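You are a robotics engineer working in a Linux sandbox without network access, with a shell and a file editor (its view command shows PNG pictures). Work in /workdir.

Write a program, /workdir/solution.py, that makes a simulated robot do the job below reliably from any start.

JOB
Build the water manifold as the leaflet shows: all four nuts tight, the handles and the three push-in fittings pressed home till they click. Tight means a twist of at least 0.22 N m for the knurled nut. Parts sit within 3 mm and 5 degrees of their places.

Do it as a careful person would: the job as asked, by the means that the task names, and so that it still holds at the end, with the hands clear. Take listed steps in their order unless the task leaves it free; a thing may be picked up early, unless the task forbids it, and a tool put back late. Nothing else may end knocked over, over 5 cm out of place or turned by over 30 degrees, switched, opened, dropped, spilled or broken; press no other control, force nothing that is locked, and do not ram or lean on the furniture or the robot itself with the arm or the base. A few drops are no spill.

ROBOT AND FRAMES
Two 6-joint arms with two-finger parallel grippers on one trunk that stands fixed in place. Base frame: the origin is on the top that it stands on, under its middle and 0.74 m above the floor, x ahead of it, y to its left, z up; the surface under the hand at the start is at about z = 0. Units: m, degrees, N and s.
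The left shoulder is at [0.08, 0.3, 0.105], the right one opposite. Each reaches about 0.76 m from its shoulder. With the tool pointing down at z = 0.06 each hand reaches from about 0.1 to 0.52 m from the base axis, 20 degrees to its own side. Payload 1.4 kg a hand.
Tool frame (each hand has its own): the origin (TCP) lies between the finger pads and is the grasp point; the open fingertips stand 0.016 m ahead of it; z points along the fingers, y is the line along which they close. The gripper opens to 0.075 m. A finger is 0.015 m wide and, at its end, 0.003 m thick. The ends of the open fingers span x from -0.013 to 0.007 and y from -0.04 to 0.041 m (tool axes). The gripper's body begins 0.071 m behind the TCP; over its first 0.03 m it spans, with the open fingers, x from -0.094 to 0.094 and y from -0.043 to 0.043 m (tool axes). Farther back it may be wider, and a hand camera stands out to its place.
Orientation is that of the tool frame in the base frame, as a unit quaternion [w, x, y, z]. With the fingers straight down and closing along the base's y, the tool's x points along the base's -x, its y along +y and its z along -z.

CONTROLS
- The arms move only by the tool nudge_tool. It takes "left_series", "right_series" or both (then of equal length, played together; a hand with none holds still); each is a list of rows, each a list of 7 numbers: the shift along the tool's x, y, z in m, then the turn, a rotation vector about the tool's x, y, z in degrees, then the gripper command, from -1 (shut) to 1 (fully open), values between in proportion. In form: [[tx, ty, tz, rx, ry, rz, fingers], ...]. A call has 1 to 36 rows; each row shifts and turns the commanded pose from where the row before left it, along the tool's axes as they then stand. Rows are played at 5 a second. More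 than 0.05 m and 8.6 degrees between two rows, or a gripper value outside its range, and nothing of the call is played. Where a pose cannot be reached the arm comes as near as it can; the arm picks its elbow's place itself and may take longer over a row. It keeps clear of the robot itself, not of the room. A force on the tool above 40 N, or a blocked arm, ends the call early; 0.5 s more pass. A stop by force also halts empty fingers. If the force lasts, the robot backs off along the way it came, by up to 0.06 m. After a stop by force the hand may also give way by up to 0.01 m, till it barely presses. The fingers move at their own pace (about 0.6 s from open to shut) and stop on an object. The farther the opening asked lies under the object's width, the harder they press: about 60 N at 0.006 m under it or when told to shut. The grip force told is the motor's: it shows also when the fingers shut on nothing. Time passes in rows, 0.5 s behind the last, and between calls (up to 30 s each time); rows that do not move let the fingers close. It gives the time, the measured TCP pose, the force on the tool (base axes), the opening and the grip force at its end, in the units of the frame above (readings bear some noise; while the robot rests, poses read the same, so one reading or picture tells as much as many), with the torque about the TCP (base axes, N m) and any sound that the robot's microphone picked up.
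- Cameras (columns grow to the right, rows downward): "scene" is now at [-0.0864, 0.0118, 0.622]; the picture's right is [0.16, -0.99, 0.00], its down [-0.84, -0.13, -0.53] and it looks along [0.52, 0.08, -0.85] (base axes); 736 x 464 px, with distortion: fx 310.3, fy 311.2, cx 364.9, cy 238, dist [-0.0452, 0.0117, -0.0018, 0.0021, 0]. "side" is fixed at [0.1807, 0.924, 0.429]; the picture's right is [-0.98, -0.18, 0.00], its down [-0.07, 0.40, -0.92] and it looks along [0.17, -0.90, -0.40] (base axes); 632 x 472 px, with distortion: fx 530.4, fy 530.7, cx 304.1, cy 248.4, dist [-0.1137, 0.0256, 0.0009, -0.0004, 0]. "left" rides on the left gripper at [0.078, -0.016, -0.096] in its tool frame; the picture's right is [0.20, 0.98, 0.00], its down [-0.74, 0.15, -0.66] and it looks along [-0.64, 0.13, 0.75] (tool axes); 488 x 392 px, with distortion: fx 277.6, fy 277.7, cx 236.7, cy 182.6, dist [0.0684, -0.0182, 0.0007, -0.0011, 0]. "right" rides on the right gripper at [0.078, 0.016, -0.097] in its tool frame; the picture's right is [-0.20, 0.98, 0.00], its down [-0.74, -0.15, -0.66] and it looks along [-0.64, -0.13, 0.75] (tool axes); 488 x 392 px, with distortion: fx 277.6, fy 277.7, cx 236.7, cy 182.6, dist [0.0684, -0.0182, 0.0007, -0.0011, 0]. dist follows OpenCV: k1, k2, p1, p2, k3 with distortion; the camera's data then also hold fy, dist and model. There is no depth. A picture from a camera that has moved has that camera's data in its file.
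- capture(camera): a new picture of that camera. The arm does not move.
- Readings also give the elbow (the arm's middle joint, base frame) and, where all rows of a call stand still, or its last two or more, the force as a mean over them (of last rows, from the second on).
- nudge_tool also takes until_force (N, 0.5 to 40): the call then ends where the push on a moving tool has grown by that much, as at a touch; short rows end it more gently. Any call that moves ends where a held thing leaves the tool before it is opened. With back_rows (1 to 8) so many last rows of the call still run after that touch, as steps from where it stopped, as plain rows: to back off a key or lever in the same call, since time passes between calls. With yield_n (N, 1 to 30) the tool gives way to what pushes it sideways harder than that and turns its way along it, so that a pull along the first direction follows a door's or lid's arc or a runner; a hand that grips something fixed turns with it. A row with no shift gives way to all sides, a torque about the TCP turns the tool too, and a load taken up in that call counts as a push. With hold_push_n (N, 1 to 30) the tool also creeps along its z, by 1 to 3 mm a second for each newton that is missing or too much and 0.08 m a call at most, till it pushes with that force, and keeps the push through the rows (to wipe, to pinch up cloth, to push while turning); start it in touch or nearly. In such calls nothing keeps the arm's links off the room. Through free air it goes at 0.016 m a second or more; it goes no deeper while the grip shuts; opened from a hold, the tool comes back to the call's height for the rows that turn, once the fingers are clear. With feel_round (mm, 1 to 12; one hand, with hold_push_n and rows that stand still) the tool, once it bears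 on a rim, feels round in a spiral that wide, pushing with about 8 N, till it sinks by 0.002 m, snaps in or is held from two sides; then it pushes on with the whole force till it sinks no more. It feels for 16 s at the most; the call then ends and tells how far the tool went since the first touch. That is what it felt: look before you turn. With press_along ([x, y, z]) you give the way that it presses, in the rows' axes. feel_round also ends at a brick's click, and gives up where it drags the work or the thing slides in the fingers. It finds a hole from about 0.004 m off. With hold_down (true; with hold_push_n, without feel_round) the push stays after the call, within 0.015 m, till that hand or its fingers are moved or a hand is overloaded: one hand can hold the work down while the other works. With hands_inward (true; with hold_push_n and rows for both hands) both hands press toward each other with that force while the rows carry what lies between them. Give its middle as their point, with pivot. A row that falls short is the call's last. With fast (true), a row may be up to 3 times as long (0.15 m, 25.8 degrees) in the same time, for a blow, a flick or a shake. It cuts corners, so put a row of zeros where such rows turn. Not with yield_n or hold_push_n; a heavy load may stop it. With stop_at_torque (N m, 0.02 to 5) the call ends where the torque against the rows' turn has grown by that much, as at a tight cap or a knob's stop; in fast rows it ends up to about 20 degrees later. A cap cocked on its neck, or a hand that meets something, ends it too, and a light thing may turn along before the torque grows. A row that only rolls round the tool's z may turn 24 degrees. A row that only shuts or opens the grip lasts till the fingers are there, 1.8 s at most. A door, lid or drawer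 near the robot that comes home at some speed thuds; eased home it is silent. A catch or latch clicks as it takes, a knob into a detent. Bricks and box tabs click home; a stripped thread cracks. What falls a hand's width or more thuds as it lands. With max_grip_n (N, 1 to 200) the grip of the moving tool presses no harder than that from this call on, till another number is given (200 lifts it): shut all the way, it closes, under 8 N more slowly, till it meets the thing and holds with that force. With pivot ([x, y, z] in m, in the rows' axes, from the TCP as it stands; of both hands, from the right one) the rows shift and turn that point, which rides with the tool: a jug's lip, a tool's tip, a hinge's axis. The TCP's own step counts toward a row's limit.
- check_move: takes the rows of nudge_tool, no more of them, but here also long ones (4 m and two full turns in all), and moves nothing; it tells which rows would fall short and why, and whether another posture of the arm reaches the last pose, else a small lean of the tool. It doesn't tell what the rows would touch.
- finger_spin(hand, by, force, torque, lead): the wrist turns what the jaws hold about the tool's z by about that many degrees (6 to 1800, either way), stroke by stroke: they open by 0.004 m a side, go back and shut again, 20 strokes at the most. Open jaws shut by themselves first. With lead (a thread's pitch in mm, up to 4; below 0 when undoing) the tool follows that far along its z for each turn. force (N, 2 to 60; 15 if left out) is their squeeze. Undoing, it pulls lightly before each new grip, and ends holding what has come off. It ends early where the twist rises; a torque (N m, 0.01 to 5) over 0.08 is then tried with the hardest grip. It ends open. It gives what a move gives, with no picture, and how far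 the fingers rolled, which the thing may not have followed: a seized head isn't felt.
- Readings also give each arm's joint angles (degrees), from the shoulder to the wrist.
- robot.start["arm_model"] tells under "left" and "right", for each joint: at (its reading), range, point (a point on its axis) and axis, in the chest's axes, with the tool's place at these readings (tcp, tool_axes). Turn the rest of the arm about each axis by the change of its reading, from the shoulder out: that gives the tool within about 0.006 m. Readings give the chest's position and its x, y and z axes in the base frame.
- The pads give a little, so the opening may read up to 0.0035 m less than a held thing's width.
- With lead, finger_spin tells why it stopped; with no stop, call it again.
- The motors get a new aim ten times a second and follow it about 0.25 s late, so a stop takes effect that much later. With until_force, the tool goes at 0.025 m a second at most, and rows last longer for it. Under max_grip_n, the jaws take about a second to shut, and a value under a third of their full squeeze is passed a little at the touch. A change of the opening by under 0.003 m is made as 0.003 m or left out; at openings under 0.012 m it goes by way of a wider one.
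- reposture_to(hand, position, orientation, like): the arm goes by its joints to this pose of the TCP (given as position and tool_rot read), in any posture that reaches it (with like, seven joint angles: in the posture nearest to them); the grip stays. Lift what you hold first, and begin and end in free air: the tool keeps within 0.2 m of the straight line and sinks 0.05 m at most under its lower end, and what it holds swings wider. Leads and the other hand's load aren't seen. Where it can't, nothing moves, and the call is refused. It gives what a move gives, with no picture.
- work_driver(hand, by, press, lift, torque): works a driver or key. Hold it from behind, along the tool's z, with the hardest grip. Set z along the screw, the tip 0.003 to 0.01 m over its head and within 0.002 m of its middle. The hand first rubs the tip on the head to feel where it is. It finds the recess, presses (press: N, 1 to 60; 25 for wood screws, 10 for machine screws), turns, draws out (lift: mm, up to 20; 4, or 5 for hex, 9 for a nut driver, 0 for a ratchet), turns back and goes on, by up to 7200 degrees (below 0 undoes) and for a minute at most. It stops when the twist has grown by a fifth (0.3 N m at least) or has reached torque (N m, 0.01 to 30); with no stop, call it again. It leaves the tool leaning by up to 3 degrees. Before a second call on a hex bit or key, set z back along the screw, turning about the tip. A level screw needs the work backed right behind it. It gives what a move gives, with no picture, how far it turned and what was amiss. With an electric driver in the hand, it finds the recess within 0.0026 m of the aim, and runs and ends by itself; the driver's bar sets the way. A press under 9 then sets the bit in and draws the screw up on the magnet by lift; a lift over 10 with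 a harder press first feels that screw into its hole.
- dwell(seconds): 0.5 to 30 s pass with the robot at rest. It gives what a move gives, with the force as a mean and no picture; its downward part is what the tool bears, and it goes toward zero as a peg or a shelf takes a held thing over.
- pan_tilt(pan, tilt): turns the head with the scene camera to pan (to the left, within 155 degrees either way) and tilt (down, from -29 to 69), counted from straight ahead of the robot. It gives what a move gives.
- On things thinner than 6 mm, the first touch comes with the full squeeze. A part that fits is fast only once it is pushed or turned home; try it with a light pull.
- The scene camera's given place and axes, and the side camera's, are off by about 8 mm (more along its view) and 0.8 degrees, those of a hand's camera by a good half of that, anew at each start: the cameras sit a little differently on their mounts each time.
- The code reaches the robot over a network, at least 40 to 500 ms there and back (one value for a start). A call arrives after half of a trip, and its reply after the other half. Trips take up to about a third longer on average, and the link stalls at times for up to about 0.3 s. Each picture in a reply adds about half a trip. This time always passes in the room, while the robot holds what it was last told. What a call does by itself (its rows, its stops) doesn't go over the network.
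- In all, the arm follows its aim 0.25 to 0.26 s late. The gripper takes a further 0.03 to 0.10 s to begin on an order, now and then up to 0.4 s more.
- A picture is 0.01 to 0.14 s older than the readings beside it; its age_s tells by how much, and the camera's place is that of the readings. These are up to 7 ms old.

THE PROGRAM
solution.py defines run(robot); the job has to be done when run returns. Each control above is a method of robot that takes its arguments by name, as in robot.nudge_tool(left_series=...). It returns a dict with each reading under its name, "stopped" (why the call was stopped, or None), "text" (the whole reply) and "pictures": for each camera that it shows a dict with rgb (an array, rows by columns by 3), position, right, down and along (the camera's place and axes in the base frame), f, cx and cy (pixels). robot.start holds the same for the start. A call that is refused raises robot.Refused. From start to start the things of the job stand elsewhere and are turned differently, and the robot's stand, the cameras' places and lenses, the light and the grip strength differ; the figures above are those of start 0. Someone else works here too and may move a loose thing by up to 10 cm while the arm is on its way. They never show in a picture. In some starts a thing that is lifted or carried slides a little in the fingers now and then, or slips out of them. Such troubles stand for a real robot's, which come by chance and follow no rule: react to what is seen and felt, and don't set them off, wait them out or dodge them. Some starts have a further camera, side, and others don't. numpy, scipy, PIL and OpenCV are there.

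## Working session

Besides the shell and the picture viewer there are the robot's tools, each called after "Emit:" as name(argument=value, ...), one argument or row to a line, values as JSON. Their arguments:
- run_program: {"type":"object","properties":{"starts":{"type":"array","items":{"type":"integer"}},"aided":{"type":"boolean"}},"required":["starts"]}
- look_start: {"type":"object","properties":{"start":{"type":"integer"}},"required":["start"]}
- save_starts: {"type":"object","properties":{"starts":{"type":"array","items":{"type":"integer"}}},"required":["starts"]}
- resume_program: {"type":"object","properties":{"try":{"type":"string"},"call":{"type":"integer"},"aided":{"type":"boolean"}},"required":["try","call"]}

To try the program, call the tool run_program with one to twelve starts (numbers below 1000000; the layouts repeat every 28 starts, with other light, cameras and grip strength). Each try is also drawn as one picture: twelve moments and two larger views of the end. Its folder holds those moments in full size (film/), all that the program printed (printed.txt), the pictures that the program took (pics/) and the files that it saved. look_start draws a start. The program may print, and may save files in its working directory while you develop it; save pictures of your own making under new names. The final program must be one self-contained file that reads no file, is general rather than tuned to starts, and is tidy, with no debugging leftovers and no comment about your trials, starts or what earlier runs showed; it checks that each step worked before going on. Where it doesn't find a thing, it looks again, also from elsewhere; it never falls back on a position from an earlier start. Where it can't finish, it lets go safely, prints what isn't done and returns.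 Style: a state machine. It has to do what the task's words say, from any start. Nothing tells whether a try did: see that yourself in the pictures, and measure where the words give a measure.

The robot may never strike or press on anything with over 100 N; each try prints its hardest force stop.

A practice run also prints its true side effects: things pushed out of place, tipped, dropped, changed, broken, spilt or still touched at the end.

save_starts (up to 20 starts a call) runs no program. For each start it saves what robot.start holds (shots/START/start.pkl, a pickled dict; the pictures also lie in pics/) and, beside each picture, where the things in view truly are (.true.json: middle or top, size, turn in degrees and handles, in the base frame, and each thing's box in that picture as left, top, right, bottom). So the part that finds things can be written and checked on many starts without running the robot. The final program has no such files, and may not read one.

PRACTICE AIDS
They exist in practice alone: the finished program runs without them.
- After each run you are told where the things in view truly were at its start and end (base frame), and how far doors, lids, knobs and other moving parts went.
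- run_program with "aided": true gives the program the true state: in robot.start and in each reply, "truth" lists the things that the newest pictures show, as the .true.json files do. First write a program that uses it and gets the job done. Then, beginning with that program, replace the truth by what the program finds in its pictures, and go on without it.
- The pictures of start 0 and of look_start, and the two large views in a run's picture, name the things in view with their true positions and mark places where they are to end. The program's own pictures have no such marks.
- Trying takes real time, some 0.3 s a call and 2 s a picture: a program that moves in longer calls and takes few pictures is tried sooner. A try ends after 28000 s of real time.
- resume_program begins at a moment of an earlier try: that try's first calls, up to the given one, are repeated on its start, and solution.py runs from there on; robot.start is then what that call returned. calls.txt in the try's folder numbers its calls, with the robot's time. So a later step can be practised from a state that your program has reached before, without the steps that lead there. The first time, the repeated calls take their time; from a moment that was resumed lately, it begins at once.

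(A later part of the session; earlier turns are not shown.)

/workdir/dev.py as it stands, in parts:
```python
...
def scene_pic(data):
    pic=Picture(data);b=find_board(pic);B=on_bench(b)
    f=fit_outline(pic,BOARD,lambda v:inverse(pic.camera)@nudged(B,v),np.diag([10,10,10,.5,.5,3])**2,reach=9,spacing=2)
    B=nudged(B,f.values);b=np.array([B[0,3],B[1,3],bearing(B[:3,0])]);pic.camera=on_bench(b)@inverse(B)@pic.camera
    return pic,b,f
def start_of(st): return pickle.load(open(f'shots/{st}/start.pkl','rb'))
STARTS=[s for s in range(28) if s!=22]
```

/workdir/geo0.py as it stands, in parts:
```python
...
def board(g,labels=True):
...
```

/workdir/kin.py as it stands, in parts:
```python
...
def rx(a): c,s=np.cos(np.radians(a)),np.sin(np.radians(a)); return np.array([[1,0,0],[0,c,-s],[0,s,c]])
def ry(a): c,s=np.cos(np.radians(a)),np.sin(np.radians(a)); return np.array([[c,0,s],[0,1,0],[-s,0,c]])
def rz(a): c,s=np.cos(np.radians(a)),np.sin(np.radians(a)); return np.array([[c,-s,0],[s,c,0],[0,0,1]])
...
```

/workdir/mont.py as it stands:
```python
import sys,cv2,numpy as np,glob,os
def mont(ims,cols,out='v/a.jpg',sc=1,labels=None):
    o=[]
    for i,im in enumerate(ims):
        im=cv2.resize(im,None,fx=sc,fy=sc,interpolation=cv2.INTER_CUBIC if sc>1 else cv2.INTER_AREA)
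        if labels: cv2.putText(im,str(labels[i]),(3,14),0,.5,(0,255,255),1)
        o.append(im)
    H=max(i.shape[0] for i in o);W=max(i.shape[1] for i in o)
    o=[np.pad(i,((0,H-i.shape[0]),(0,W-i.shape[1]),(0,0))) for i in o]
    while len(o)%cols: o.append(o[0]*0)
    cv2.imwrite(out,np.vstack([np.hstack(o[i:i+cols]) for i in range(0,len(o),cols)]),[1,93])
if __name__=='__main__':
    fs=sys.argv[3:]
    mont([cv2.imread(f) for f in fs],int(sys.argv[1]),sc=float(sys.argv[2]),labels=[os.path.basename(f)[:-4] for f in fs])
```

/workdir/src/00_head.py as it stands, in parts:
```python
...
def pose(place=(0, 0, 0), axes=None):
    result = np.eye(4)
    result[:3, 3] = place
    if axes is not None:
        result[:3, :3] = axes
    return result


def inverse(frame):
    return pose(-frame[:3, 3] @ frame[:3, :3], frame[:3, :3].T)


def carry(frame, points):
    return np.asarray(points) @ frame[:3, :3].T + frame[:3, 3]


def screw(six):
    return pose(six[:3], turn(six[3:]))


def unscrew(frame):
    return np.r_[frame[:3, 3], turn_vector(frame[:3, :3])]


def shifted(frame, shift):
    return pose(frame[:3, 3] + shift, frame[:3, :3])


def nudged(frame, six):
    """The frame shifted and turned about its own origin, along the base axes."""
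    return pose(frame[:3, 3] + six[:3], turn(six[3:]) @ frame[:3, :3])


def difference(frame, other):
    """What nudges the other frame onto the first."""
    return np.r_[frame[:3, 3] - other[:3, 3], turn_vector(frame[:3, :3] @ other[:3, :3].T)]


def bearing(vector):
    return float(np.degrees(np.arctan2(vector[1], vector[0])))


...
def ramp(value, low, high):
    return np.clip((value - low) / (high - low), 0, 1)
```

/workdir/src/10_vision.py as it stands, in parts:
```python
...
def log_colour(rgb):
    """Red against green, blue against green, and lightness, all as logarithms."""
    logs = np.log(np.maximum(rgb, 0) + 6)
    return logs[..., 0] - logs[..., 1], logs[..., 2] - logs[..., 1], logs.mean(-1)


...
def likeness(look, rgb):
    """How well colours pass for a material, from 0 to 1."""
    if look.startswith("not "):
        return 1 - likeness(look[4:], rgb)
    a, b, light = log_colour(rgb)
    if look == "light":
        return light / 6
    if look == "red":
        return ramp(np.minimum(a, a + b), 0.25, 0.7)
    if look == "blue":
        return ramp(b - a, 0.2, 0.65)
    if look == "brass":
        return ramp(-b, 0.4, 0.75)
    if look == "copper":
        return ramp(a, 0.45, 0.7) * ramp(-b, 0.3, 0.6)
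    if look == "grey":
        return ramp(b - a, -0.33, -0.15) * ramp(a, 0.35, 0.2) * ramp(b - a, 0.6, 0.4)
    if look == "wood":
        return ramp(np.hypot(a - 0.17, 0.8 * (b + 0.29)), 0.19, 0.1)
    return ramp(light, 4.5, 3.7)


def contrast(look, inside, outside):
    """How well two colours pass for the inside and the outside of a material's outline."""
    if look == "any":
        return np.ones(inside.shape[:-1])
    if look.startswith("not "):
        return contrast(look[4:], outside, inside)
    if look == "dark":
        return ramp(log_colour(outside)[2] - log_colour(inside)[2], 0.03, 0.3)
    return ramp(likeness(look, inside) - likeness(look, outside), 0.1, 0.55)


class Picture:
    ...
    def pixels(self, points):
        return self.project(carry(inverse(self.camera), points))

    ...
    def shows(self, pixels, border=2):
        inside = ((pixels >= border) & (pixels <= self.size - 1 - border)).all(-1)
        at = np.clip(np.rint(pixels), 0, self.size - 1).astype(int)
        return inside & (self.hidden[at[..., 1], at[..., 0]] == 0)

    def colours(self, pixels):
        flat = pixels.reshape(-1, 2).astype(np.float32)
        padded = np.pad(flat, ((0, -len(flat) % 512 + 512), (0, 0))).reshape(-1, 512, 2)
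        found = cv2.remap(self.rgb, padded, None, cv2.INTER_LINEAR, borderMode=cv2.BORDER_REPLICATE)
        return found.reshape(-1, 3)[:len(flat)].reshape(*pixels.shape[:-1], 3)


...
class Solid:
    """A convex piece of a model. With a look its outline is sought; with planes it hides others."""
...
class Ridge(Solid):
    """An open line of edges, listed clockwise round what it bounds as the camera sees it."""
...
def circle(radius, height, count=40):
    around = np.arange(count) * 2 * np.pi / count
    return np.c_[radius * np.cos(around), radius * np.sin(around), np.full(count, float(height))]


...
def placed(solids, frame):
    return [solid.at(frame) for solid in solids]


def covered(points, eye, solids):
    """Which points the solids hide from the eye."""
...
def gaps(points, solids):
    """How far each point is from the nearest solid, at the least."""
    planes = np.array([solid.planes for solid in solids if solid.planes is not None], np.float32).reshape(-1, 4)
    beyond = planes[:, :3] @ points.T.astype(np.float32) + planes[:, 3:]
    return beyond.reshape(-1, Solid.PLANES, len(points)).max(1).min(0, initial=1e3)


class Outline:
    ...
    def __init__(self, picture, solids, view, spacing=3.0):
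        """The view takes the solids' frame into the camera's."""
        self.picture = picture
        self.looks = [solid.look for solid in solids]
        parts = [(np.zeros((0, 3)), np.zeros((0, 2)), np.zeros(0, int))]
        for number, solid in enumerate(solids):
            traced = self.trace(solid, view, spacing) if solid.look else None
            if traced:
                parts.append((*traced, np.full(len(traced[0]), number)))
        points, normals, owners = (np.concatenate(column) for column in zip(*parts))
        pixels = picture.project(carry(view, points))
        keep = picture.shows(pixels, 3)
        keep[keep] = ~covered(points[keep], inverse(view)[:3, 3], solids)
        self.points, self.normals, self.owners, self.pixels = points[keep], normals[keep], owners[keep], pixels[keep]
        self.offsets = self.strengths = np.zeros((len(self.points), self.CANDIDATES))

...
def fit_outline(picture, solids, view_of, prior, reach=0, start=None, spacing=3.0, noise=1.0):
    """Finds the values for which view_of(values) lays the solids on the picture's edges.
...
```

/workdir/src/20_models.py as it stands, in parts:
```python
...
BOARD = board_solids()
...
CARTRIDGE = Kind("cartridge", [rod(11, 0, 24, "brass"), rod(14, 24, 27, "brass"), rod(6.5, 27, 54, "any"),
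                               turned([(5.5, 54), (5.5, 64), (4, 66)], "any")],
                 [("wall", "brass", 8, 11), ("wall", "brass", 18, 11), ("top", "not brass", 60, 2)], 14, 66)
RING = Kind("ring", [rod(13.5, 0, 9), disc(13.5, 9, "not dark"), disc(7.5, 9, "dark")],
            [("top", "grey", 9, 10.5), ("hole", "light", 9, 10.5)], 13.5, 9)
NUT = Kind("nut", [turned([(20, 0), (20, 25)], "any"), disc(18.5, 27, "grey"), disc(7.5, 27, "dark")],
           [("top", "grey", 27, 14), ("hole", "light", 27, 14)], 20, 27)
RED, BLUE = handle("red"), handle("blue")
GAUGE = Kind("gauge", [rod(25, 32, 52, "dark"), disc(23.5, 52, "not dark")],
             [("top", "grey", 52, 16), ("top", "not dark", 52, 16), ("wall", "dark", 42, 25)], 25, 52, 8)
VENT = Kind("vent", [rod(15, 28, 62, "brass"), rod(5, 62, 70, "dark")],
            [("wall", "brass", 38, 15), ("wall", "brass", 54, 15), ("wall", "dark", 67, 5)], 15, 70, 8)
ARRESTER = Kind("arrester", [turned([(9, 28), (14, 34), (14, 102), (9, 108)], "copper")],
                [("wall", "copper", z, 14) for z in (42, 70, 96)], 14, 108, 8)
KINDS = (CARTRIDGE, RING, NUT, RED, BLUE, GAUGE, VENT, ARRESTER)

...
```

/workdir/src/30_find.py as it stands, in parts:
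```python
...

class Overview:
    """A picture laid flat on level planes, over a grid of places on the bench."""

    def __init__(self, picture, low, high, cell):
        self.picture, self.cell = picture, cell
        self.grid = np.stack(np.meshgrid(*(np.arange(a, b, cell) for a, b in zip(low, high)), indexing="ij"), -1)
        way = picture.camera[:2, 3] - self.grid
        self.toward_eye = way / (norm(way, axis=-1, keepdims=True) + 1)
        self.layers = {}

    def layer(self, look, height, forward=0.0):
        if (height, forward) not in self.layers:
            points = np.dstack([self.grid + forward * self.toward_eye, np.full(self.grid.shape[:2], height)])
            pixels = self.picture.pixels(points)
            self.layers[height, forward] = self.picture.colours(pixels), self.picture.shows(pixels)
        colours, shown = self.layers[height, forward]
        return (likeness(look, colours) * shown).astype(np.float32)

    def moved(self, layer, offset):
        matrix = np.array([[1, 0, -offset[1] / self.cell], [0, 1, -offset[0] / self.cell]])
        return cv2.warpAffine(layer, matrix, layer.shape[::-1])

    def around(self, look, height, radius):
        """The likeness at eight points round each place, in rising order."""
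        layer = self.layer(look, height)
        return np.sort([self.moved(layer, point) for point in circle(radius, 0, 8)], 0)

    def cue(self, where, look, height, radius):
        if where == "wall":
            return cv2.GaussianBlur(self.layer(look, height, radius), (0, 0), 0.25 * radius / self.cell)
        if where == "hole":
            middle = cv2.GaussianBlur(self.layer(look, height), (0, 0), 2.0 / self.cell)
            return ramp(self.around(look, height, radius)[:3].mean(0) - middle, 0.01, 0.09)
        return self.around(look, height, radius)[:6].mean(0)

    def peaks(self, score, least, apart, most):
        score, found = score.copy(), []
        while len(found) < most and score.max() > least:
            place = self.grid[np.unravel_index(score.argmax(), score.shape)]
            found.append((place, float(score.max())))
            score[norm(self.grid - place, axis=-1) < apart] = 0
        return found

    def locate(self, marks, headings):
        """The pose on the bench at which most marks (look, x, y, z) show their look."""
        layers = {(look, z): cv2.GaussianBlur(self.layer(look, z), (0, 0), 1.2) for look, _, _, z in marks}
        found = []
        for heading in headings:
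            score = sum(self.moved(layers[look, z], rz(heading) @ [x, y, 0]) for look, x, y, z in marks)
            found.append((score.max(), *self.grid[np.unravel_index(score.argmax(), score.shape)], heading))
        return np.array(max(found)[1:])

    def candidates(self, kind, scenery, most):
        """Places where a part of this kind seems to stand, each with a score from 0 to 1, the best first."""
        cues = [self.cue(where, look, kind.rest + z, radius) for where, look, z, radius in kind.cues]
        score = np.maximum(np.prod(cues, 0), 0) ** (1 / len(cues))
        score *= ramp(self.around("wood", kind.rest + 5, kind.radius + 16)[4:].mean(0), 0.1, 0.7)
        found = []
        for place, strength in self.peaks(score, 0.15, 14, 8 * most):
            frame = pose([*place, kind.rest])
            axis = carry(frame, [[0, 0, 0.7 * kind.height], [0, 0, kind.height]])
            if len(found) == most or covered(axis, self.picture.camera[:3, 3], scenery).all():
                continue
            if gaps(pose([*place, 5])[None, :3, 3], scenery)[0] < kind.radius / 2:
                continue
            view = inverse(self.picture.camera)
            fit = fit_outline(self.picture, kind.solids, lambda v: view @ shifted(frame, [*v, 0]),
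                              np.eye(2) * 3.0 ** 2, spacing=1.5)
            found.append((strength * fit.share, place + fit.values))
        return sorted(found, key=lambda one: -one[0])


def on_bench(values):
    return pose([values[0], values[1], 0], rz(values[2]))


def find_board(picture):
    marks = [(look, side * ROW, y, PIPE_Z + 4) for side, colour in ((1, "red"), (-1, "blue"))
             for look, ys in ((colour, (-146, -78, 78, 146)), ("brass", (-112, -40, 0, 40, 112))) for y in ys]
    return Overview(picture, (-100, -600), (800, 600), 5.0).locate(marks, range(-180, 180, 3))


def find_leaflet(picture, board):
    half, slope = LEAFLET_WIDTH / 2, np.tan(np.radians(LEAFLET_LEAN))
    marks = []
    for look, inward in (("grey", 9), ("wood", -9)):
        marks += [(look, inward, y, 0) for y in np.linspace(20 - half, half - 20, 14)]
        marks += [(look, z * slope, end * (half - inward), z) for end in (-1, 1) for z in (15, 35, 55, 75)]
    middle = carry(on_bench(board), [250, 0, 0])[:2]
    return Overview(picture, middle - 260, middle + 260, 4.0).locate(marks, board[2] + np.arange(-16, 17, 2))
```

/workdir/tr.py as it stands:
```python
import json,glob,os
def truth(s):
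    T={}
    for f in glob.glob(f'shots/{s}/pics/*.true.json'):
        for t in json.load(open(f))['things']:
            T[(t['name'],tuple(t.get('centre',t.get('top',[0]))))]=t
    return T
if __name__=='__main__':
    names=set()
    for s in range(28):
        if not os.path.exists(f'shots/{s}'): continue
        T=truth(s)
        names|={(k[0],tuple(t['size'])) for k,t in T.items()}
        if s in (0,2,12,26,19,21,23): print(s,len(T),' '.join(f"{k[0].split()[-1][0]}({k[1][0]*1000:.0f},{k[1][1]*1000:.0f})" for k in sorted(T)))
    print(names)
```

```bash
cd /workdir && python3 - <<'E'
s=open('/workdir/src/30_find.py').read()
a=s.index('    def locate');b=s.index('    def candidates')
s=s[:a]+'''    def locate(self, solids, marks, headings, tries):
        """The x, y and heading at which marks (look, x, y, z) show their looks and the outline fits, or None."""
        layers = {(look, z): cv2.GaussianBlur(self.layer(look, z), (0, 0), 1.2) for look, _, _, z in marks}
        scores = np.array([sum(self.moved(layers[look, z], rz(heading) @ [x, y, 0]) for look, x, y, z in marks)
                           for heading in headings])
        view, best, least = inverse(self.picture.camera), None, 0.45
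        for place, _ in self.peaks(scores.max(0), 0, 30, tries):
            row, column = np.rint((place - self.grid[0, 0]) / self.cell).astype(int)
            guess = np.r_[place, headings[scores[:, row, column].argmax()]]
            fit = fit_outline(self.picture, solids, lambda v: view @ shifted(on_bench(guess + v[:3]), UP * v[3]),
                              np.diag([10, 10, 2.5, 8]) ** 2, reach=9, spacing=2)
            if fit.share > least:
                best, least = guess + fit.values[:3], fit.share
        return best

'''+s[b:]
s=s.replace("locate(marks, range(-180, 180, 3))","locate(BOARD, marks, range(-180, 180, 3), 2)")
s=s.replace("    return Overview(picture, middle - 260, middle + 260, 4.0).locate(marks, board[2] + np.arange(-16, 17, 2))","    headings = board[2] + np.arange(-16, 17, 2)\n    return Overview(picture, middle - 260, middle + 260, 4.0).locate(LEAFLET, marks, headings, 10)")
open('/workdir/src/30_find.py','w').write(s)
E
cat > det0.py <<'E'
from dev import *
from tr import truth
from multiprocessing import Pool
NM={'valve cartridge':'cartridge','packing ring':'ring','knurled nut':'nut','valve handle':'handle'}
def one(st):
    pic,b,f=scene_pic(start_of(st)['pictures']['scene']);t=time.time();l=find_leaflet(pic,b)
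    sc=placed(BOARD,on_bench(b))+placed(LEAFLET,on_bench(l) if l is not None else on_bench(b)@pose([225,0,0]))
    ov=Overview(pic,(-150,-650),(820,650),3.);out=[]
    T=[(NM.get(k[0]),1e3*np.array(k[1][:2])) for k in truth(st)]
    vis=[(NM.get(t['name']),1e3*np.array(t['centre'][:2])) for t in json.load(open(f'shots/{st}/pics/000_scene.true.json'))['things']]
    for k in KINDS:
        for s,p in ov.candidates(k,sc,12): out.append((k.name,s,p,min([norm(p-q) for n,q in T if n and n in k.name]+[999])))
    miss=[(n,q) for n,q in vis if n and not any(n in o[0] and norm(o[2]-q)<35 for o in out)]
    return st,out,miss,pic,time.time()-t,l
if __name__=='__main__':
    R=Pool(2).map(one,list(map(int,sys.argv[1:])) or STARTS);print('time',R[0][4],'noleaf',[r[0] for r in R if r[5] is None]);ims=[];lab=[]
    def crop(r,p,z,t): ims.append(cv2.getRectSubPix(np.clip(r[3].rgb[...,::-1],0,255).astype(np.uint8),(50,50),tuple(map(float,r[3].pixels(np.r_[p,z])))));lab.append(t)
    for k in KINDS:
        if k.rest:
            L=[([o for o in r[1] if o[0]==k.name]+[(0,0,np.zeros(2))]*2,r) for r in R];tp=sorted([(l[0][1],r[0],l[0][2],r) for l,r in L],key=lambda x:x[0]);fp=sorted([(l[1][1],r[0],l[1][2],r) for l,r in L],key=lambda x:-x[0])
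        else:
            tp=sorted([(o[1],r[0],o[2],r) for r in R for o in r[1] if o[0]==k.name and o[3]<35 and not any(u[0]==k.name and u[1]>o[1] and norm(u[2]-o[2])<35 for u in r[1])],key=lambda x:x[0])
            fp=sorted([(o[1],r[0],o[2],r) for r in R for o in r[1] if o[0]==k.name and o[3]>=35],key=lambda x:-x[0])
        print(k.name,len(tp),'med %.2f'%tp[len(tp)//2][0],'TP',' '.join('%.2f'%t[0] for t in tp[:8]),'FP',' '.join('%.2f'%t[0] for t in fp[:8]))
        for t in tp[:6]: crop(t[3],t[2],k.height/2,'T%.2f s%d'%t[:2])
        for t in (fp+tp)[:6]: crop(t[3],t[2],k.height/2,'F%.2f s%d'%t[:2])
    M=[(r,m) for r in R for m in r[2]];print(len(M),'missed')
    for r,m in M[:12]: crop(r,m[1],10,m[0][:4]+str(r[0]))
    mont(ims,12,sc=2.3,labels=lab)
E
python3 det0.py
```

```text
time 2.782707929611206 noleaf []
cartridge 103 med 0.76 TP 0.44 0.55 0.60 0.60 0.63 0.64 0.65 0.66 FP 0.55 0.53 0.53 0.51 0.49 0.49 0.49 0.49
ring 106 med 0.95 TP 0.73 0.76 0.78 0.80 0.80 0.81 0.84 0.84 FP 0.54 0.52 0.49 0.46 0.45 0.43 0.43 0.42
nut 78 med 0.84 TP 0.32 0.38 0.54 0.56 0.58 0.64 0.66 0.66 FP 0.57 0.56 0.52 0.52 0.52 0.51 0.50 0.50
red handle 51 med 0.86 TP 0.05 0.07 0.10 0.13 0.19 0.23 0.24 0.27 FP 0.15 0.14 0.13 0.13 0.13 0.13 0.13 0.12
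blue handle 43 med 0.88 TP 0.05 0.06 0.06 0.18 0.19 0.20 0.20 0.21 FP 0.12 0.10 0.10 0.10 0.09 0.09 0.09 0.09
gauge 27 med 0.61 TP 0.54 0.55 0.55 0.56 0.57 0.57 0.57 0.58 FP 0.57 0.57 0.55 0.50 0.50 0.46 0.33 0.28
vent 27 med 0.79 TP 0.58 0.58 0.67 0.67 0.70 0.73 0.74 0.74 FP 0.84 0.79 0.76 0.75 0.74 0.72 0.71 0.71
arrester 27 med 0.85 TP 0.77 0.77 0.77 0.78 0.80 0.81 0.81 0.83 FP 0.88 0.85 0.85 0.83 0.77 0.77 0.77 0.76
49 missed
```

View /workdir/v/a.jpg

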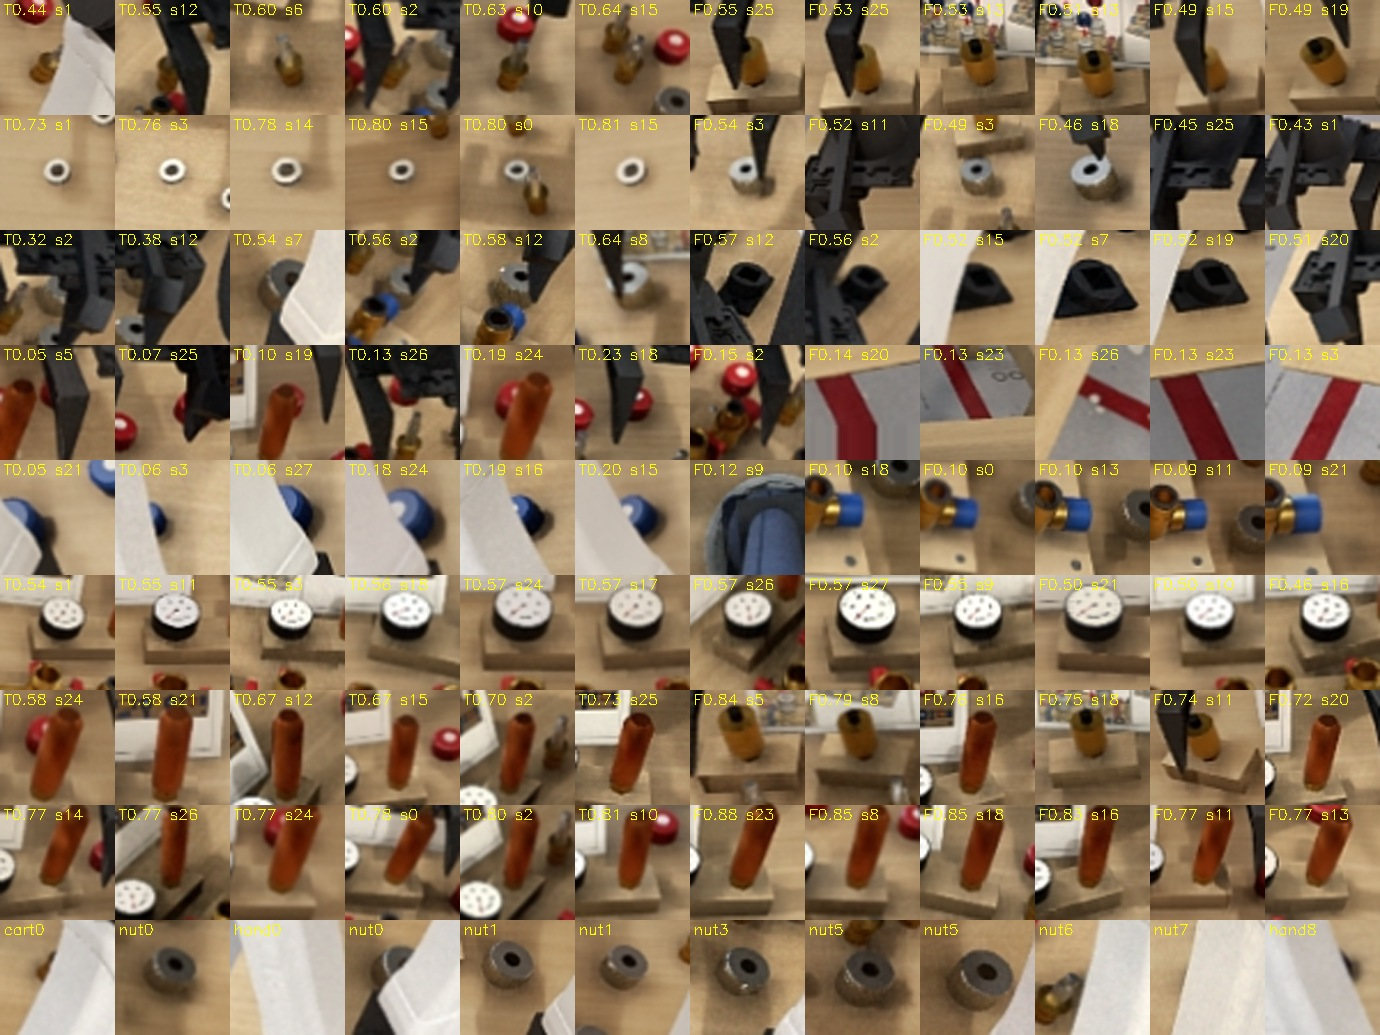

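```bash
cd /workdir && cat > col1.py <<'E'
from det0 import *
C={}
def one2(st):
    r=one(st);pic=r[3];o=[]
    ok=[x for x in r[1] if x[1]>.7 and x[3]<35];T=[(NM.get(k[0]),1e3*np.array(k[1][:2])) for k in truth(st)]
    A=np.array([min([q for n,q in T if n and n in x[0]],key=lambda q:norm(q-x[2])) for x in ok]);M=np.linalg.lstsq(np.c_[A,np.ones(len(A))],np.array([x[2] for x in ok]),rcond=None)[0]
    col=lambda P:np.median(np.stack(log_colour(pic.colours(pic.pixels(P))),-1),0)
    for n,q in T:
        p=np.r_[np.r_[q,1]@M,0];w=col(circle(45,0,16)+p)
        if w[0]-w[1]>.25:
            o.append(('wood',w))
            if n=='nut': o.append(('nut',col(circle(13,27,16)+p)))
            if n=='ring': o.append(('ring',col(circle(10.5,9,16)+p)))
    for x in ok:
        p=np.r_[x[2],0]
        if x[0]=='cartridge':o.append(('cart',col(circle(4,5,8)+p)));o.append(('stem',col(circle(2,52,8)+p)))
        if 'handle' in x[0]:o.append((x[0],col(circle(13,21,8)+p)))
    a=[x for x in r[1] if x[0]=='arrester'][0];o+=[('arr',col(circle(4,z,8)+np.r_[a[2],0])) for z in(40,60,80)]
    v=[x for x in r[1] if x[0]=='vent' and norm(x[2]-a[2])>150 and x[1]>.6]
    if v:o.append(('vent',col(circle(4,30,8)+np.r_[v[0][2],0])))
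    return o
for o in Pool(2).map(one2,STARTS):
    for k,v in o:C.setdefault(k,[]).append(v)
for k,v in C.items(): v=np.array(v);print(k,len(v),*[np.percentile(x,[3,15,50,85,97]).round(2) for x in (*v.T,v[:,0]-v[:,1])])
E
python3 col1.py
```

```text
wood 400 [0.12 0.14 0.18 0.21 0.23] [-0.35 -0.33 -0.29 -0.25 -0.22] [4.58 4.7  4.92 5.13 5.21] [0.34 0.39 0.47 0.53 0.59]
ring 108 [0.01 0.02 0.04 0.05 0.07] [-0.11 -0.09 -0.07 -0.05 -0.04] [5.21 5.33 5.44 5.54 5.62] [0.05 0.08 0.11 0.15 0.18]
nut 96 [-0.02  0.    0.03  0.07  0.11] [-0.13 -0.11 -0.07 -0.03  0.02] [4.11 4.28 4.91 5.38 5.5 ] [-0.04  0.04  0.1   0.18  0.24]
cart 86 [0.41 0.47 0.53 0.56 0.61] [-1.46 -1.41 -1.34 -1.22 -1.14] [3.38 3.53 3.68 3.85 4.  ] [1.58 1.7  1.86 1.97 2.04]
stem 86 [0.1  0.12 0.17 0.21 0.25] [-0.34 -0.29 -0.23 -0.17 -0.13] [4.2  4.29 4.49 4.65 4.86] [0.26 0.29 0.4  0.5  0.57]
red handle 35 [1.04 1.21 1.37 1.54 1.61] [-0.07 -0.04  0.    0.05  0.1 ] [3.63 3.79 4.1  4.26 4.33] [1.05 1.22 1.32 1.55 1.65]
arr 81 [0.89 0.92 1.   1.12 1.23] [-1.37 -1.32 -1.24 -1.16 -1.07] [3.21 3.33 3.62 3.76 3.84] [2.04 2.13 2.25 2.39 2.47]
vent 24 [0.46 0.47 0.49 0.52 0.55] [-1.42 -1.35 -1.26 -1.18 -1.14] [3.64 3.8  3.94 4.06 4.1 ] [1.6  1.66 1.75 1.87 1.96]
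blue handle 31 [-0.59 -0.46 -0.29 -0.23 -0.22] [0.34 0.37 0.44 0.54 0.62] [4.36 4.51 4.67 4.82 4.88] [-1.22 -1.   -0.71 -0.6  -0.57]
```

```bash
cd /workdir && python3 - <<'E'
s=open('src/10_vision.py').read()
a=s.index('    if look == "brass":');b=s.index('def contrast')
s=s[:a]+'''    if look == "brass":
        return ramp(-b, 0.45, 0.85) * ramp(a, 0.9, 0.7)
    if look == "copper":
        return ramp(a, 0.55, 0.8) * ramp(-b, 0.35, 0.8)
    if look == "grey":
        return ramp(a - b, 0.4, 0.22) * ramp(b - a, 0.5, 0.3)
    if look == "wood":
        return ramp(a - b, 0.24, 0.36) * ramp(a - b, 1.0, 0.7) * ramp(np.abs(a + b + 0.1), 0.3, 0.18)
    return ramp(light, 4.3, 3.6)


'''+s[b:]
s=s.replace('''    def colours(self, pixels):''','''    def hide(self, solids, rim=2):
        """Leaves what the solids cover out of all further searching."""
        for solid in solids:
            hull = cv2.convexHull(np.rint(self.pixels(solid.points)).clip(-5000, 5000).astype(np.int32))
            cv2.fillConvexPoly(self.hidden, hull, 1)
            cv2.polylines(self.hidden, [hull], True, 1, 2 * rim)

    def colours(self, pixels):''')
open('src/10_vision.py','w').write(s)
s=open('src/30_find.py').read()
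s=s.replace('''            self.layers[height, forward] = self.picture.colours(pixels), self.picture.shows(pixels)
        colours, shown = self.layers[height, forward]
        return (likeness(look, colours) * shown).astype(np.float32)''','''            self.layers[height, forward] = self.picture.colours(pixels), pixels
        colours, pixels = self.layers[height, forward]
        return np.where(self.picture.shows(pixels), likeness(look, colours), UNSEEN.get(look, 0.25)).astype(np.float32)''')
s=s.replace('''class Overview:''','''UNSEEN = {"light": 0.8, "wood": 0.6}


class Overview:''')
a=s.index('    def candidates');b=s.index('def on_bench')
s=s[:a]+'''    def find(self, kind, scenery, most, least):
        """The places of at most so many parts of a kind. What is found is hidden in the picture."""
        cues = [self.cue(where, look, kind.rest + z, radius) for where, look, z, radius in kind.cues]
        score = np.maximum(np.prod(cues, 0), 0) ** (1 / len(cues))
        score *= ramp(self.around("wood", kind.rest + 5, kind.radius + 16)[4:].mean(0), 0.1, 0.7)
        view, rated = inverse(self.picture.camera), []

        def rate(place, strength):
            frame = pose([*place, kind.rest])
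            fit = fit_outline(self.picture, kind.solids, lambda v: view @ shifted(frame, [*v, 0]),
                              np.eye(2) * 3.0 ** 2, spacing=1.5)
            return np.sqrt(strength) * fit.share * ramp(fit.outline.visible, 0.1, 0.4), place + fit.values, strength

        for place, strength in self.peaks(score, 0.28, 12, 60):
            if len(rated) < most + 10 and gaps(np.array([[*place, 5]]), scenery)[0] > kind.radius / 2:
                rated.append(rate(place, strength))
        found = []
        for _, place, strength in sorted(rated, key=lambda one: -one[0]):
            if len(found) < most and rate(place, strength)[0] > least:
                self.scores.append((kind.name, rate(place, strength)[0], place))  #D
                found.append(place)
                self.picture.hide(placed(kind.solids, pose([*place, kind.rest])), 1)
        return found


'''+s[b:]
s=s.replace("        self.layers = {}\n","        self.layers = {}\n        self.scores = []  #D\n")
open('src/30_find.py','w').write(s)
s=open('src/10_vision.py').read()
s=s.replace('''        self.points, self.normals, self.owners, self.pixels = points[keep]''','''        self.visible = keep.sum() / max(len(keep), 1)
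        self.points, self.normals, self.owners, self.pixels = points[keep]''')
open('src/10_vision.py','w').write(s)
s=open('src/20_models.py').read()
s=s.replace("KINDS = (CARTRIDGE, RING, NUT, RED, BLUE, GAUGE, VENT, ARRESTER)","KINDS = (ARRESTER, GAUGE, VENT, CARTRIDGE, RED, BLUE, RING, NUT)")
s=s.replace('''[("top", "grey", 27, 14), ("hole"''','''[("top", "grey", 27, 14), ("wall", "not dark", 18, 20), ("hole"''')
open('src/20_models.py','w').write(s)
s=open('det0.py').read()
s=s.replace('''    for k in KINDS:
        for s,p in ov.candidates(k,sc,12): out.append((k.name,s,p,min([norm(p-q) for n,q in T if n and n in k.name]+[999])))''','''    pic.hide(placed(BOARD,on_bench(b)),0)
    for k in KINDS: ov.find(k,sc,1 if k.rest else 2 if 'handle' in k.name else 4,.5)
    for k in KINDS: ov.find(k,sc,2,.1)
    for kn,s,p in ov.scores: out.append((kn,s,p,min([norm(p-q) for n,q in T if n and n in kn]+[999])))''')
open('det0.py','w').write(s)
E
python3 det0.py
```

```text
time 4.447496652603149 noleaf []
arrester 27 med 0.85 TP 0.70 0.72 0.72 0.75 0.77 0.80 0.80 0.83 FP 0.00 0.00 0.00 0.00 0.00 0.00 0.00 0.00
gauge 27 med 0.62 TP 0.56 0.56 0.57 0.57 0.57 0.58 0.58 0.58 FP 0.39 0.35 0.34 0.34 0.33 0.31 0.31 0.29
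vent 27 med 0.76 TP 0.49 0.57 0.59 0.61 0.62 0.65 0.68 0.68 FP 0.24 0.23 0.23 0.22 0.22 0.22 0.22 0.21
cartridge 104 med 0.77 TP 0.14 0.46 0.57 0.62 0.64 0.65 0.66 0.66 FP 0.34 0.31 0.29 0.27 0.26 0.26 0.21 0.21
red handle 48 med 0.90 TP 0.17 0.18 0.30 0.37 0.40 0.41 0.47 0.49 FP 0.21 0.21 0.20 0.19 0.19 0.19 0.18 0.18
blue handle 41 med 0.93 TP 0.17 0.20 0.25 0.26 0.28 0.29 0.43 0.62 FP 0.16 0.11 0.10
ring 108 med 0.97 TP 0.71 0.79 0.83 0.83 0.85 0.86 0.87 0.87 FP 0.55 0.51 0.51 0.50 0.50 0.48 0.47 0.47
nut 93 med 0.83 TP 0.35 0.48 0.52 0.57 0.58 0.66 0.66 0.68 FP 0.58 0.58 0.56 0.52 0.51 0.51 0.50 0.50
37 missed
```

View /workdir/v/a.jpg

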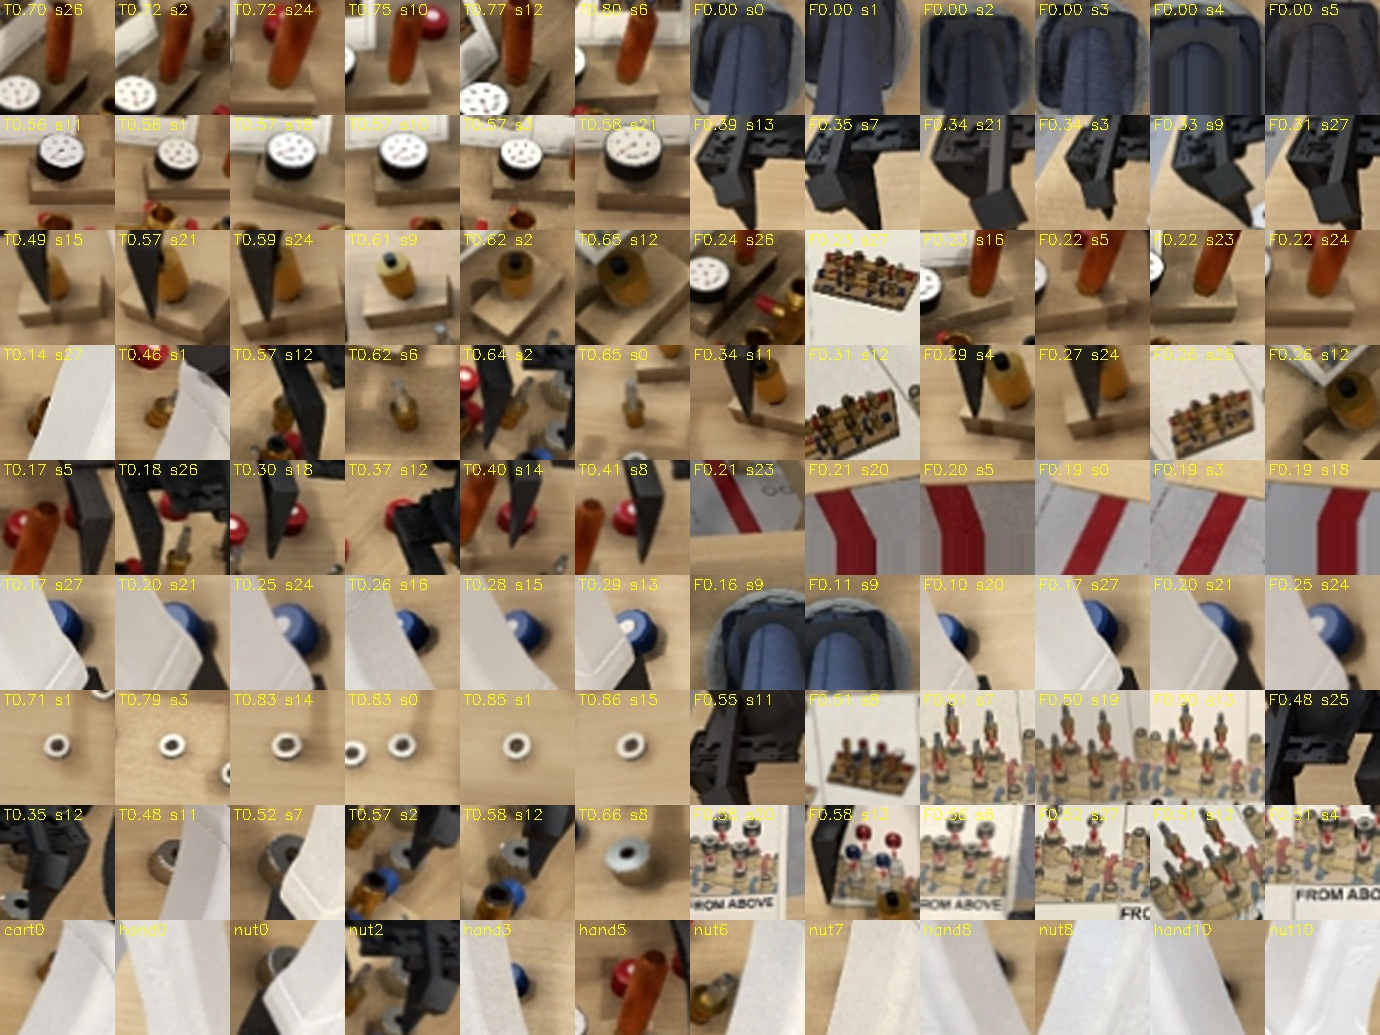

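```bash
cd /workdir && python3 - <<'E'
s=open('src/30_find.py').read()
s=s.replace('''            if len(rated) < most + 10 and gaps(np.array([[*place, 5]]), scenery)[0] > kind.radius / 2:
                rated.append(rate(place, strength))''','''            foot, top = np.array([[[*place, 5]], [[*place, kind.rest + kind.height + 25]]])
            free = gaps(foot, scenery)[0] > kind.radius / 2 and not covered(top, self.picture.camera[:3, 3], scenery)[0]
            if free and len(rated) < most + 10:
                rated.append(rate(place, strength))''')
open('src/30_find.py','w').write(s)
E
cat > src/40_kinematics.py <<'E'
# ---------------------------------------------------------------------------- the robot's build

SIDES = {"left": -1, "right": 1}
LOW = np.array([-148.0, -88, 2, -88, 2, -118])
HIGH = np.array([173.0, 118, 175, 88, 178, 118])
SHOULDER, UPPER_ARM, FOREARM, FOREARM_BEND, WRIST = 20.0, 264.0, 252.2, 13.76, 74.0
TOOL = np.array([44.0, 0, 166.3])
WIDEST = 75.0


def foot_of(side):
    return np.array([60.0, -300 * side, 105])


def chain(side, q):
    """The frames at the first five joints, and the tool's."""
    steps = (pose(foot_of(side), rz(side * q[0])), pose([SHOULDER, 0, 0], ry(q[1])), pose(UPPER_ARM * UP, ry(q[2])),
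             pose(ry(-FOREARM_BEND) @ UP * FOREARM, ry(q[3])),
             pose(WRIST * UP, rx(side * (q[4] - 90)) @ rz(side * q[5])), pose(TOOL))
    return list(itertools.accumulate(steps, np.matmul))


def joints_for(side, tool):
    """The joint angles that give a pose of the tool, or None beyond the arm's length."""
    wrist = carry(tool, -TOOL) - foot_of(side)
    axes = rz(-bearing(wrist)) @ tool[:3, :3]
    pitch = bearing([axes[2, 2], axes[0, 2]]) % 360
    axes = ry(-pitch) @ axes
    sway = bearing([axes[2, 2], -axes[1, 2]])
    roll = bearing((rx(-sway) @ axes)[:, 0])
    out, _, up = [norm(wrist[:2]) - SHOULDER, 0, wrist[2]] - WRIST * ry(pitch)[:, 2]
    cosine = (out * out + up * up - UPPER_ARM ** 2 - FOREARM ** 2) / (2 * UPPER_ARM * FOREARM)
    if abs(cosine) > 1:
        return None
    bend = np.arccos(cosine)
    lift = bearing([up, out]) - bearing([UPPER_ARM + FOREARM * cosine, FOREARM * np.sin(bend)])
    elbow = np.degrees(bend) + FOREARM_BEND
    return np.array([side * bearing(wrist), lift, elbow, pitch - lift - elbow, 90 + side * sway, side * roll])


def within_limits(q, margin=1.5):
    return q is not None and (q > LOW + margin).all() and (q < HIGH - margin).all() and q[2] > 26


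def weight_torques(side, frames):
    """About what the arm's weight asks of each joint, in N m."""
    at = [frame[:3, 3] for frame in frames]
    masses = np.array([1.3, 0.9, 0.45, 0.85])
    middles = np.array([(at[1] + at[2]) / 2, (at[2] + at[3]) / 2, (at[3] + at[4]) / 2, carry(frames[4], [6, 0, 54])])
    axes = [frames[1][:3, 1]] * 3 + [side * frames[3][:3, 0]]
    torques = np.zeros(6)
    for joint, axis in enumerate(axes, 1):
        lever = masses[joint - 1:] @ (middles[joint - 1:] - at[joint])
        torques[joint] = 0.00981 * (lever[0] * axis[1] - lever[1] * axis[0])
    return torques


def facing(yaw, pitch, roll=0.0):
    """Tool axes: fingers down, then raised by the pitch to point toward the yaw."""
    return rz(yaw) @ ry(180 - pitch) @ rz(roll)


FINGER_EDGES = (
    np.array([[4.6, -25.2, -72.2], [5.9, -23.7, -49.3], [6.5, -7.6, -12.7], [7.3, -2.2, 13.0], [5.2, -0.5, 15.0],
              [-6.2, 0, 13.0], [-49.6, -2.5, -35.1]]),
    np.array([[-49.4, 1.8, -35.3], [-11.4, -0.6, 7.4], [4.4, -0.3, 16.5], [6.2, 2.2, 14.8], [6.1, 7.2, -12.4],
              [8.8, 25.0, -60.4]]))


def finger_edges(side, opening):
    edges = [edge + [0, sign * opening / 2, 0] for edge, sign in zip(FINGER_EDGES, (-1, 1))]
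    return [Ridge((edge * [1, side, 1])[::side], "dark") for edge in edges]


def hand_solids(opening):
    """The pieces of the hand that its own camera sees, in the tool's frame."""
    tip = [[7, 0, 15], [-7, 0, 14], [7, 3, 14], [6.5, 8, -13], [6.5, 0, -13], [-31, 0, -13], [-28, 8, -13]]
    root = tip[3:] + [[-72, 0, -60], [-72, 25, -60], [6, 25, -49], [6, 25, -72], [6, 0, -72]]
    pieces = [(np.array(piece) + [0, opening / 2, 0]) * [1, sign, 1] for piece in (tip, root) for sign in (-1, 1)]
    return [Solid(piece, coarse=piece) for piece in pieces] + [block([-94, -62, -100], [0, 62, -66])]


def hand_balls():
    """Balls (x, y, z, radius) that fill the shut hand, and the way each goes as it opens."""
    balls = []
    for z in (14, 6, -3, -13, -24, -37, -50, -62):
        radius = np.interp(-z, [-14, 13, 50], [2, 4, 12])
        back = np.interp(-z, [-14, 35, 60], [-10, -50, -94])
        for x in np.linspace(7 - radius, back + radius, int(2 - back // 14)):
            balls += [(x, sign * radius, z, radius, sign) for sign in (-1, 1)]
    balls += [(x, y, -88, 18, 0) for x in (-78, -44, -10) for y in (-28, 0, 28)]
    balls += [(-44, 0, z, 36, 0) for z in (-120, -155, -185)]
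    balls += [(86, y, -106, 18, 0) for y in (-16, 16)] + [(x, 0, -116, 14, 0) for x in (10, 35, 60)]
    balls = np.array(balls, float)
    return balls[:, :4], np.outer(balls[:, 4], [0, 0.5, 0, 0])


HAND_BALLS, HAND_SPREAD = hand_balls()


def carry_balls(frame, balls):
    return np.c_[carry(frame, balls[:, :3]), balls[:, 3]]


def limb_balls(frames):
    at = [frame[:3, 3] for frame in frames[1:5]]
    middles = np.r_[np.linspace(at[0], at[1], 5)[1:], np.linspace(at[1], at[2], 6)[1:], [at[3]]]
    return np.r_[np.c_[middles, np.full(len(middles), 42)], [[*carry(frames[3], [-45, 0, WRIST]), 40]]]


MAST = [rod(48, 0, 70), rod(26, 70, 700)]


E
cat > src/50_belief.py <<'E'
# ---------------------------------------------------------------------------- estimation

class Belief:
    """A Kalman filter over named blocks: the errors of arms and cameras, and the places of things."""

    def __init__(self):
        self.mean, self.covariance = np.zeros(0), np.zeros((0, 0))
        self.blocks, self.used = {}, set()

    def __getitem__(self, name):
        self.used.add(name)
        return self.mean[self.blocks[name]]

    def put(self, name, spread, mean=0.0):
        if name not in self.blocks:
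            self.blocks[name] = len(self.mean) + np.arange(len(spread))
            self.mean, self.covariance = np.pad(self.mean, (0, len(spread))), np.pad(self.covariance, (0, len(spread)))
        self.fade(name, spread, 0.0)
        self.mean[self.blocks[name]] = mean

    def fade(self, name, spread, kept):
        """Keeps only a share of what is known about a block that wanders round zero."""
        block = self.blocks[name]
        self.mean[block] *= kept
        self.covariance[block] *= kept
        self.covariance[:, block] *= kept
        self.loosen(name, np.sqrt(1 - kept * kept) * np.asarray(spread))

    def loosen(self, name, spread):
        block = self.blocks[name]
        self.covariance[block, block] += np.square(spread)

    def slopes(self, pose_of):
        """A pose that follows from the belief, and how each of the belief's numbers nudges it."""
        self.used = set()
        frame, slopes = pose_of(), np.zeros((6, len(self.mean)))
        for index in np.concatenate([self.blocks[name] for name in self.used]):
            self.mean[index] += 0.01
            slopes[:, index] = difference(pose_of(), frame) / 0.01
            self.mean[index] -= 0.01
        return frame, slopes

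    def sight(self, picture, solids, view_of, slack, least, reach=40):
        """Seeks the solids where they are expected, and learns from it if enough of their outline shows.

        The slack is the error that a single sighting keeps, however sharp the picture.
        """
        view, slopes = self.slopes(view_of)
        cross = self.covariance @ slopes.T
        prior = slopes @ cross + np.diag(np.square(slack))
        spread = picture.focal[0] * np.sqrt(np.linalg.eigvalsh(prior[:3, :3])[-1]) / norm(view[:3, 3])
        fit = fit_outline(picture, solids, lambda v: nudged(view, v), prior,
                          reach=int(np.clip(3 * spread, 6, reach)), spacing=2.0)
        fit.accepted = fit.share > least and fit.count > 10 and fit.outline.visible > 0.1
        self.trace = (picture, solids, nudged(view, fit.values), fit, float(fit.values @ np.linalg.solve(prior, fit.values)))  #D
        if fit.accepted:
            gain = cross @ np.linalg.inv(prior)
            self.mean += gain @ fit.values
            self.covariance += gain @ (fit.covariance - prior) @ gain.T
            self.covariance = (self.covariance + self.covariance.T) / 2
        return fit


E
cat > src/60_arm.py <<'E'
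# ---------------------------------------------------------------------------- moving an arm

class Trouble(Exception):
    """A step did not go as planned."""


class Arm:
    """One arm. Its readings are off, so poses are true ones, found through the belief."""
    PLAY = np.array([0.8, 0.8, 0.6, 0.17, 0.17, 0.2])
    SHAKE = np.array([0.75, 1.05, -1.05, 1.5, 1.5, 1.5])

    def __init__(self, robot, belief, name):
        self.robot, self.belief, self.name, self.side = robot, belief, name, SIDES[name]
        belief.put((name, "offsets"), [0.8, 0.8, 0.7, 1.8, 2.2, 2.6])
        belief.put((name, "sag"), [0, 0.03, 0.05, 0.15, 0.8, 0], [0, 0.04, 0.05, 0.4, 1.2, 0])
        belief.put((name, "stand"), [1.5, 1.5, 1.0, 0.3, 0.6, 0.1])
        belief.put((name, "mount"), [3, 3, 3, 0.35, 0.35, 0.35])
        belief.put((name, "play"), self.PLAY)
        self.reply = robot.start
        self.aim = self.reading()
        self.joints = joints_for(self.side, self.aim)
        self.jaws = WIDEST
        self.mounts = []
        self.load = None

    # -- what is known

    def reading(self):
        w, x, y, z = self.reply[self.name + "_tool_rot"]
        return pose(1000 * np.array(self.reply[self.name + "_position"]), Rotation.from_quat([x, y, z, w]).as_matrix())

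    @property
    def opening(self):
        return 1000 * self.reply[self.name + "_opening"]

    def tool(self, joints=None):
        """Where the tool truly is when the joints read so."""
        joints, belief = self.joints if joints is None else joints, self.belief
        sag = belief[self.name, "sag"] * weight_torques(self.side, chain(self.side, joints))
        foot = pose(foot_of(self.side))
        stand = nudged(foot, belief[self.name, "stand"]) @ inverse(foot)
        tool = chain(self.side, joints + belief[self.name, "offsets"] + sag)[-1]
        return nudged(stand @ tool, belief[self.name, "play"])

    def mount(self):
        return nudged(screw(np.mean(self.mounts, 0)), self.belief[self.name, "mount"])

    def camera(self):
        return self.tool() @ self.mount()

    def solve(self, target, margin=1.5, rounds=3):
        """The readings at which the tool is truly at the target, or None out of reach."""
        joints = joints_for(self.side, target)
        for _ in range(rounds):
            if joints is not None:
                joints = joints_for(self.side, target @ inverse(self.tool(joints)) @ chain(self.side, joints)[-1])
        return joints if within_limits(joints, margin) else None

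    def heading(self, place):
        return bearing(place[:2] - foot_of(self.side)[:2])

    # -- orders

    def note(self, reply):
        """Takes in the readings of a reply. The aim is known to lie within the joints' friction of them."""
        self.reply, before = reply, self.joints
        self.joints = joints_for(self.side, self.reading())
        self.belief.fade((self.name, "play"), self.PLAY, 0.93 * np.exp(-np.abs(self.joints - before).max() / 60))
        if "measured one" in (reply["stopped"] or "") or "out of reach" in reply["text"]:
            self.aim = self.reading()

    def follow(self, aims, expect_stop=False, **options):
        """Plays aims that are given as the readings would be."""
        for first in range(0, len(aims), 36):
            rows = []
            for aim in aims[first:first + 36]:
                rows.append([*map(float, unscrew(inverse(self.aim) @ aim)), float(np.clip(self.jaws / 37.5 - 1, -1, 1))])
                self.aim = aim
            self.note(self.robot.nudge_tool(**{self.name + "_series": rows}, **options))
            if self.reply["stopped"] and not expect_stop:
                raise Trouble(self.reply["stopped"])
        return self.reply

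    def anchor(self, friction=0.6):
        """In free air the aim lies within the joints' friction of the readings: this keeps it from drifting."""
        aimed = joints_for(self.side, self.aim)
        self.aim = chain(self.side, np.clip(aimed, self.joints - friction, self.joints + friction))[-1]

    def swing(self, route):
        """Goes through postures, straight in the joints, with a gentle start and end."""
        aims, start = [], joints_for(self.side, self.aim)
        for end in route:
            way = np.abs(end - start)
            count = int(2 + max(way[:3].sum() / 3.0, way[3:].sum() / 4.0, (way[0] + way[4:].sum() + abs(sum((end - start)[1:4]))) / 5.0))
            for share in (1 - np.cos(np.linspace(0, np.pi, count + 1)[1:])) / 2:
                aims.append(chain(self.side, start + share * (end - start))[-1])
            start = end
        self.follow(aims)
        self.anchor()

    def aim_for(self, target):
        joints = self.solve(target, 0.3)
        if joints is None:
            raise Trouble("a pose is out of reach")
        return chain(self.side, joints)[-1]

    def line_to(self, aim, step):
        way = difference(aim, self.aim)
        count = int(1 + max(norm(way[:3]) / step, norm(way[3:]) / 5))
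        return [nudged(self.aim, way * (row + 1) / count) for row in range(count)]

    def glide(self, target, step=12.0, **options):
        """Goes to a true pose in a straight line."""
        return self.follow(self.line_to(self.aim_for(target), step), **options)

    def settle(self, target, vigour=1.0):
        """Goes to a true pose with a fading shake, which frees the joints from their friction."""
        aim = self.aim_for(target)
        joints = joints_for(self.side, aim)
        shakes = [joints + self.SHAKE * vigour * (1 - row / 8) * (-1) ** row for row in range(8)]
        shakes = [chain(self.side, np.clip(shake, LOW + 0.3, HIGH - 0.3))[-1] for shake in shakes]
        self.follow(self.line_to(aim, 12.0) + shakes + [aim] * 2)
        self.anchor(0.05)

    def set_jaws(self, opening, **options):
        self.jaws = opening
        return self.follow([self.aim] * 3, **options)

    def capture(self):
        picture = Picture(self.robot.capture(camera=self.name)["pictures"][self.name])
        if not self.mounts:
            self.mounts.append(unscrew(inverse(self.reading()) @ picture.given))
        return picture


E
```

```text
(no output)
```

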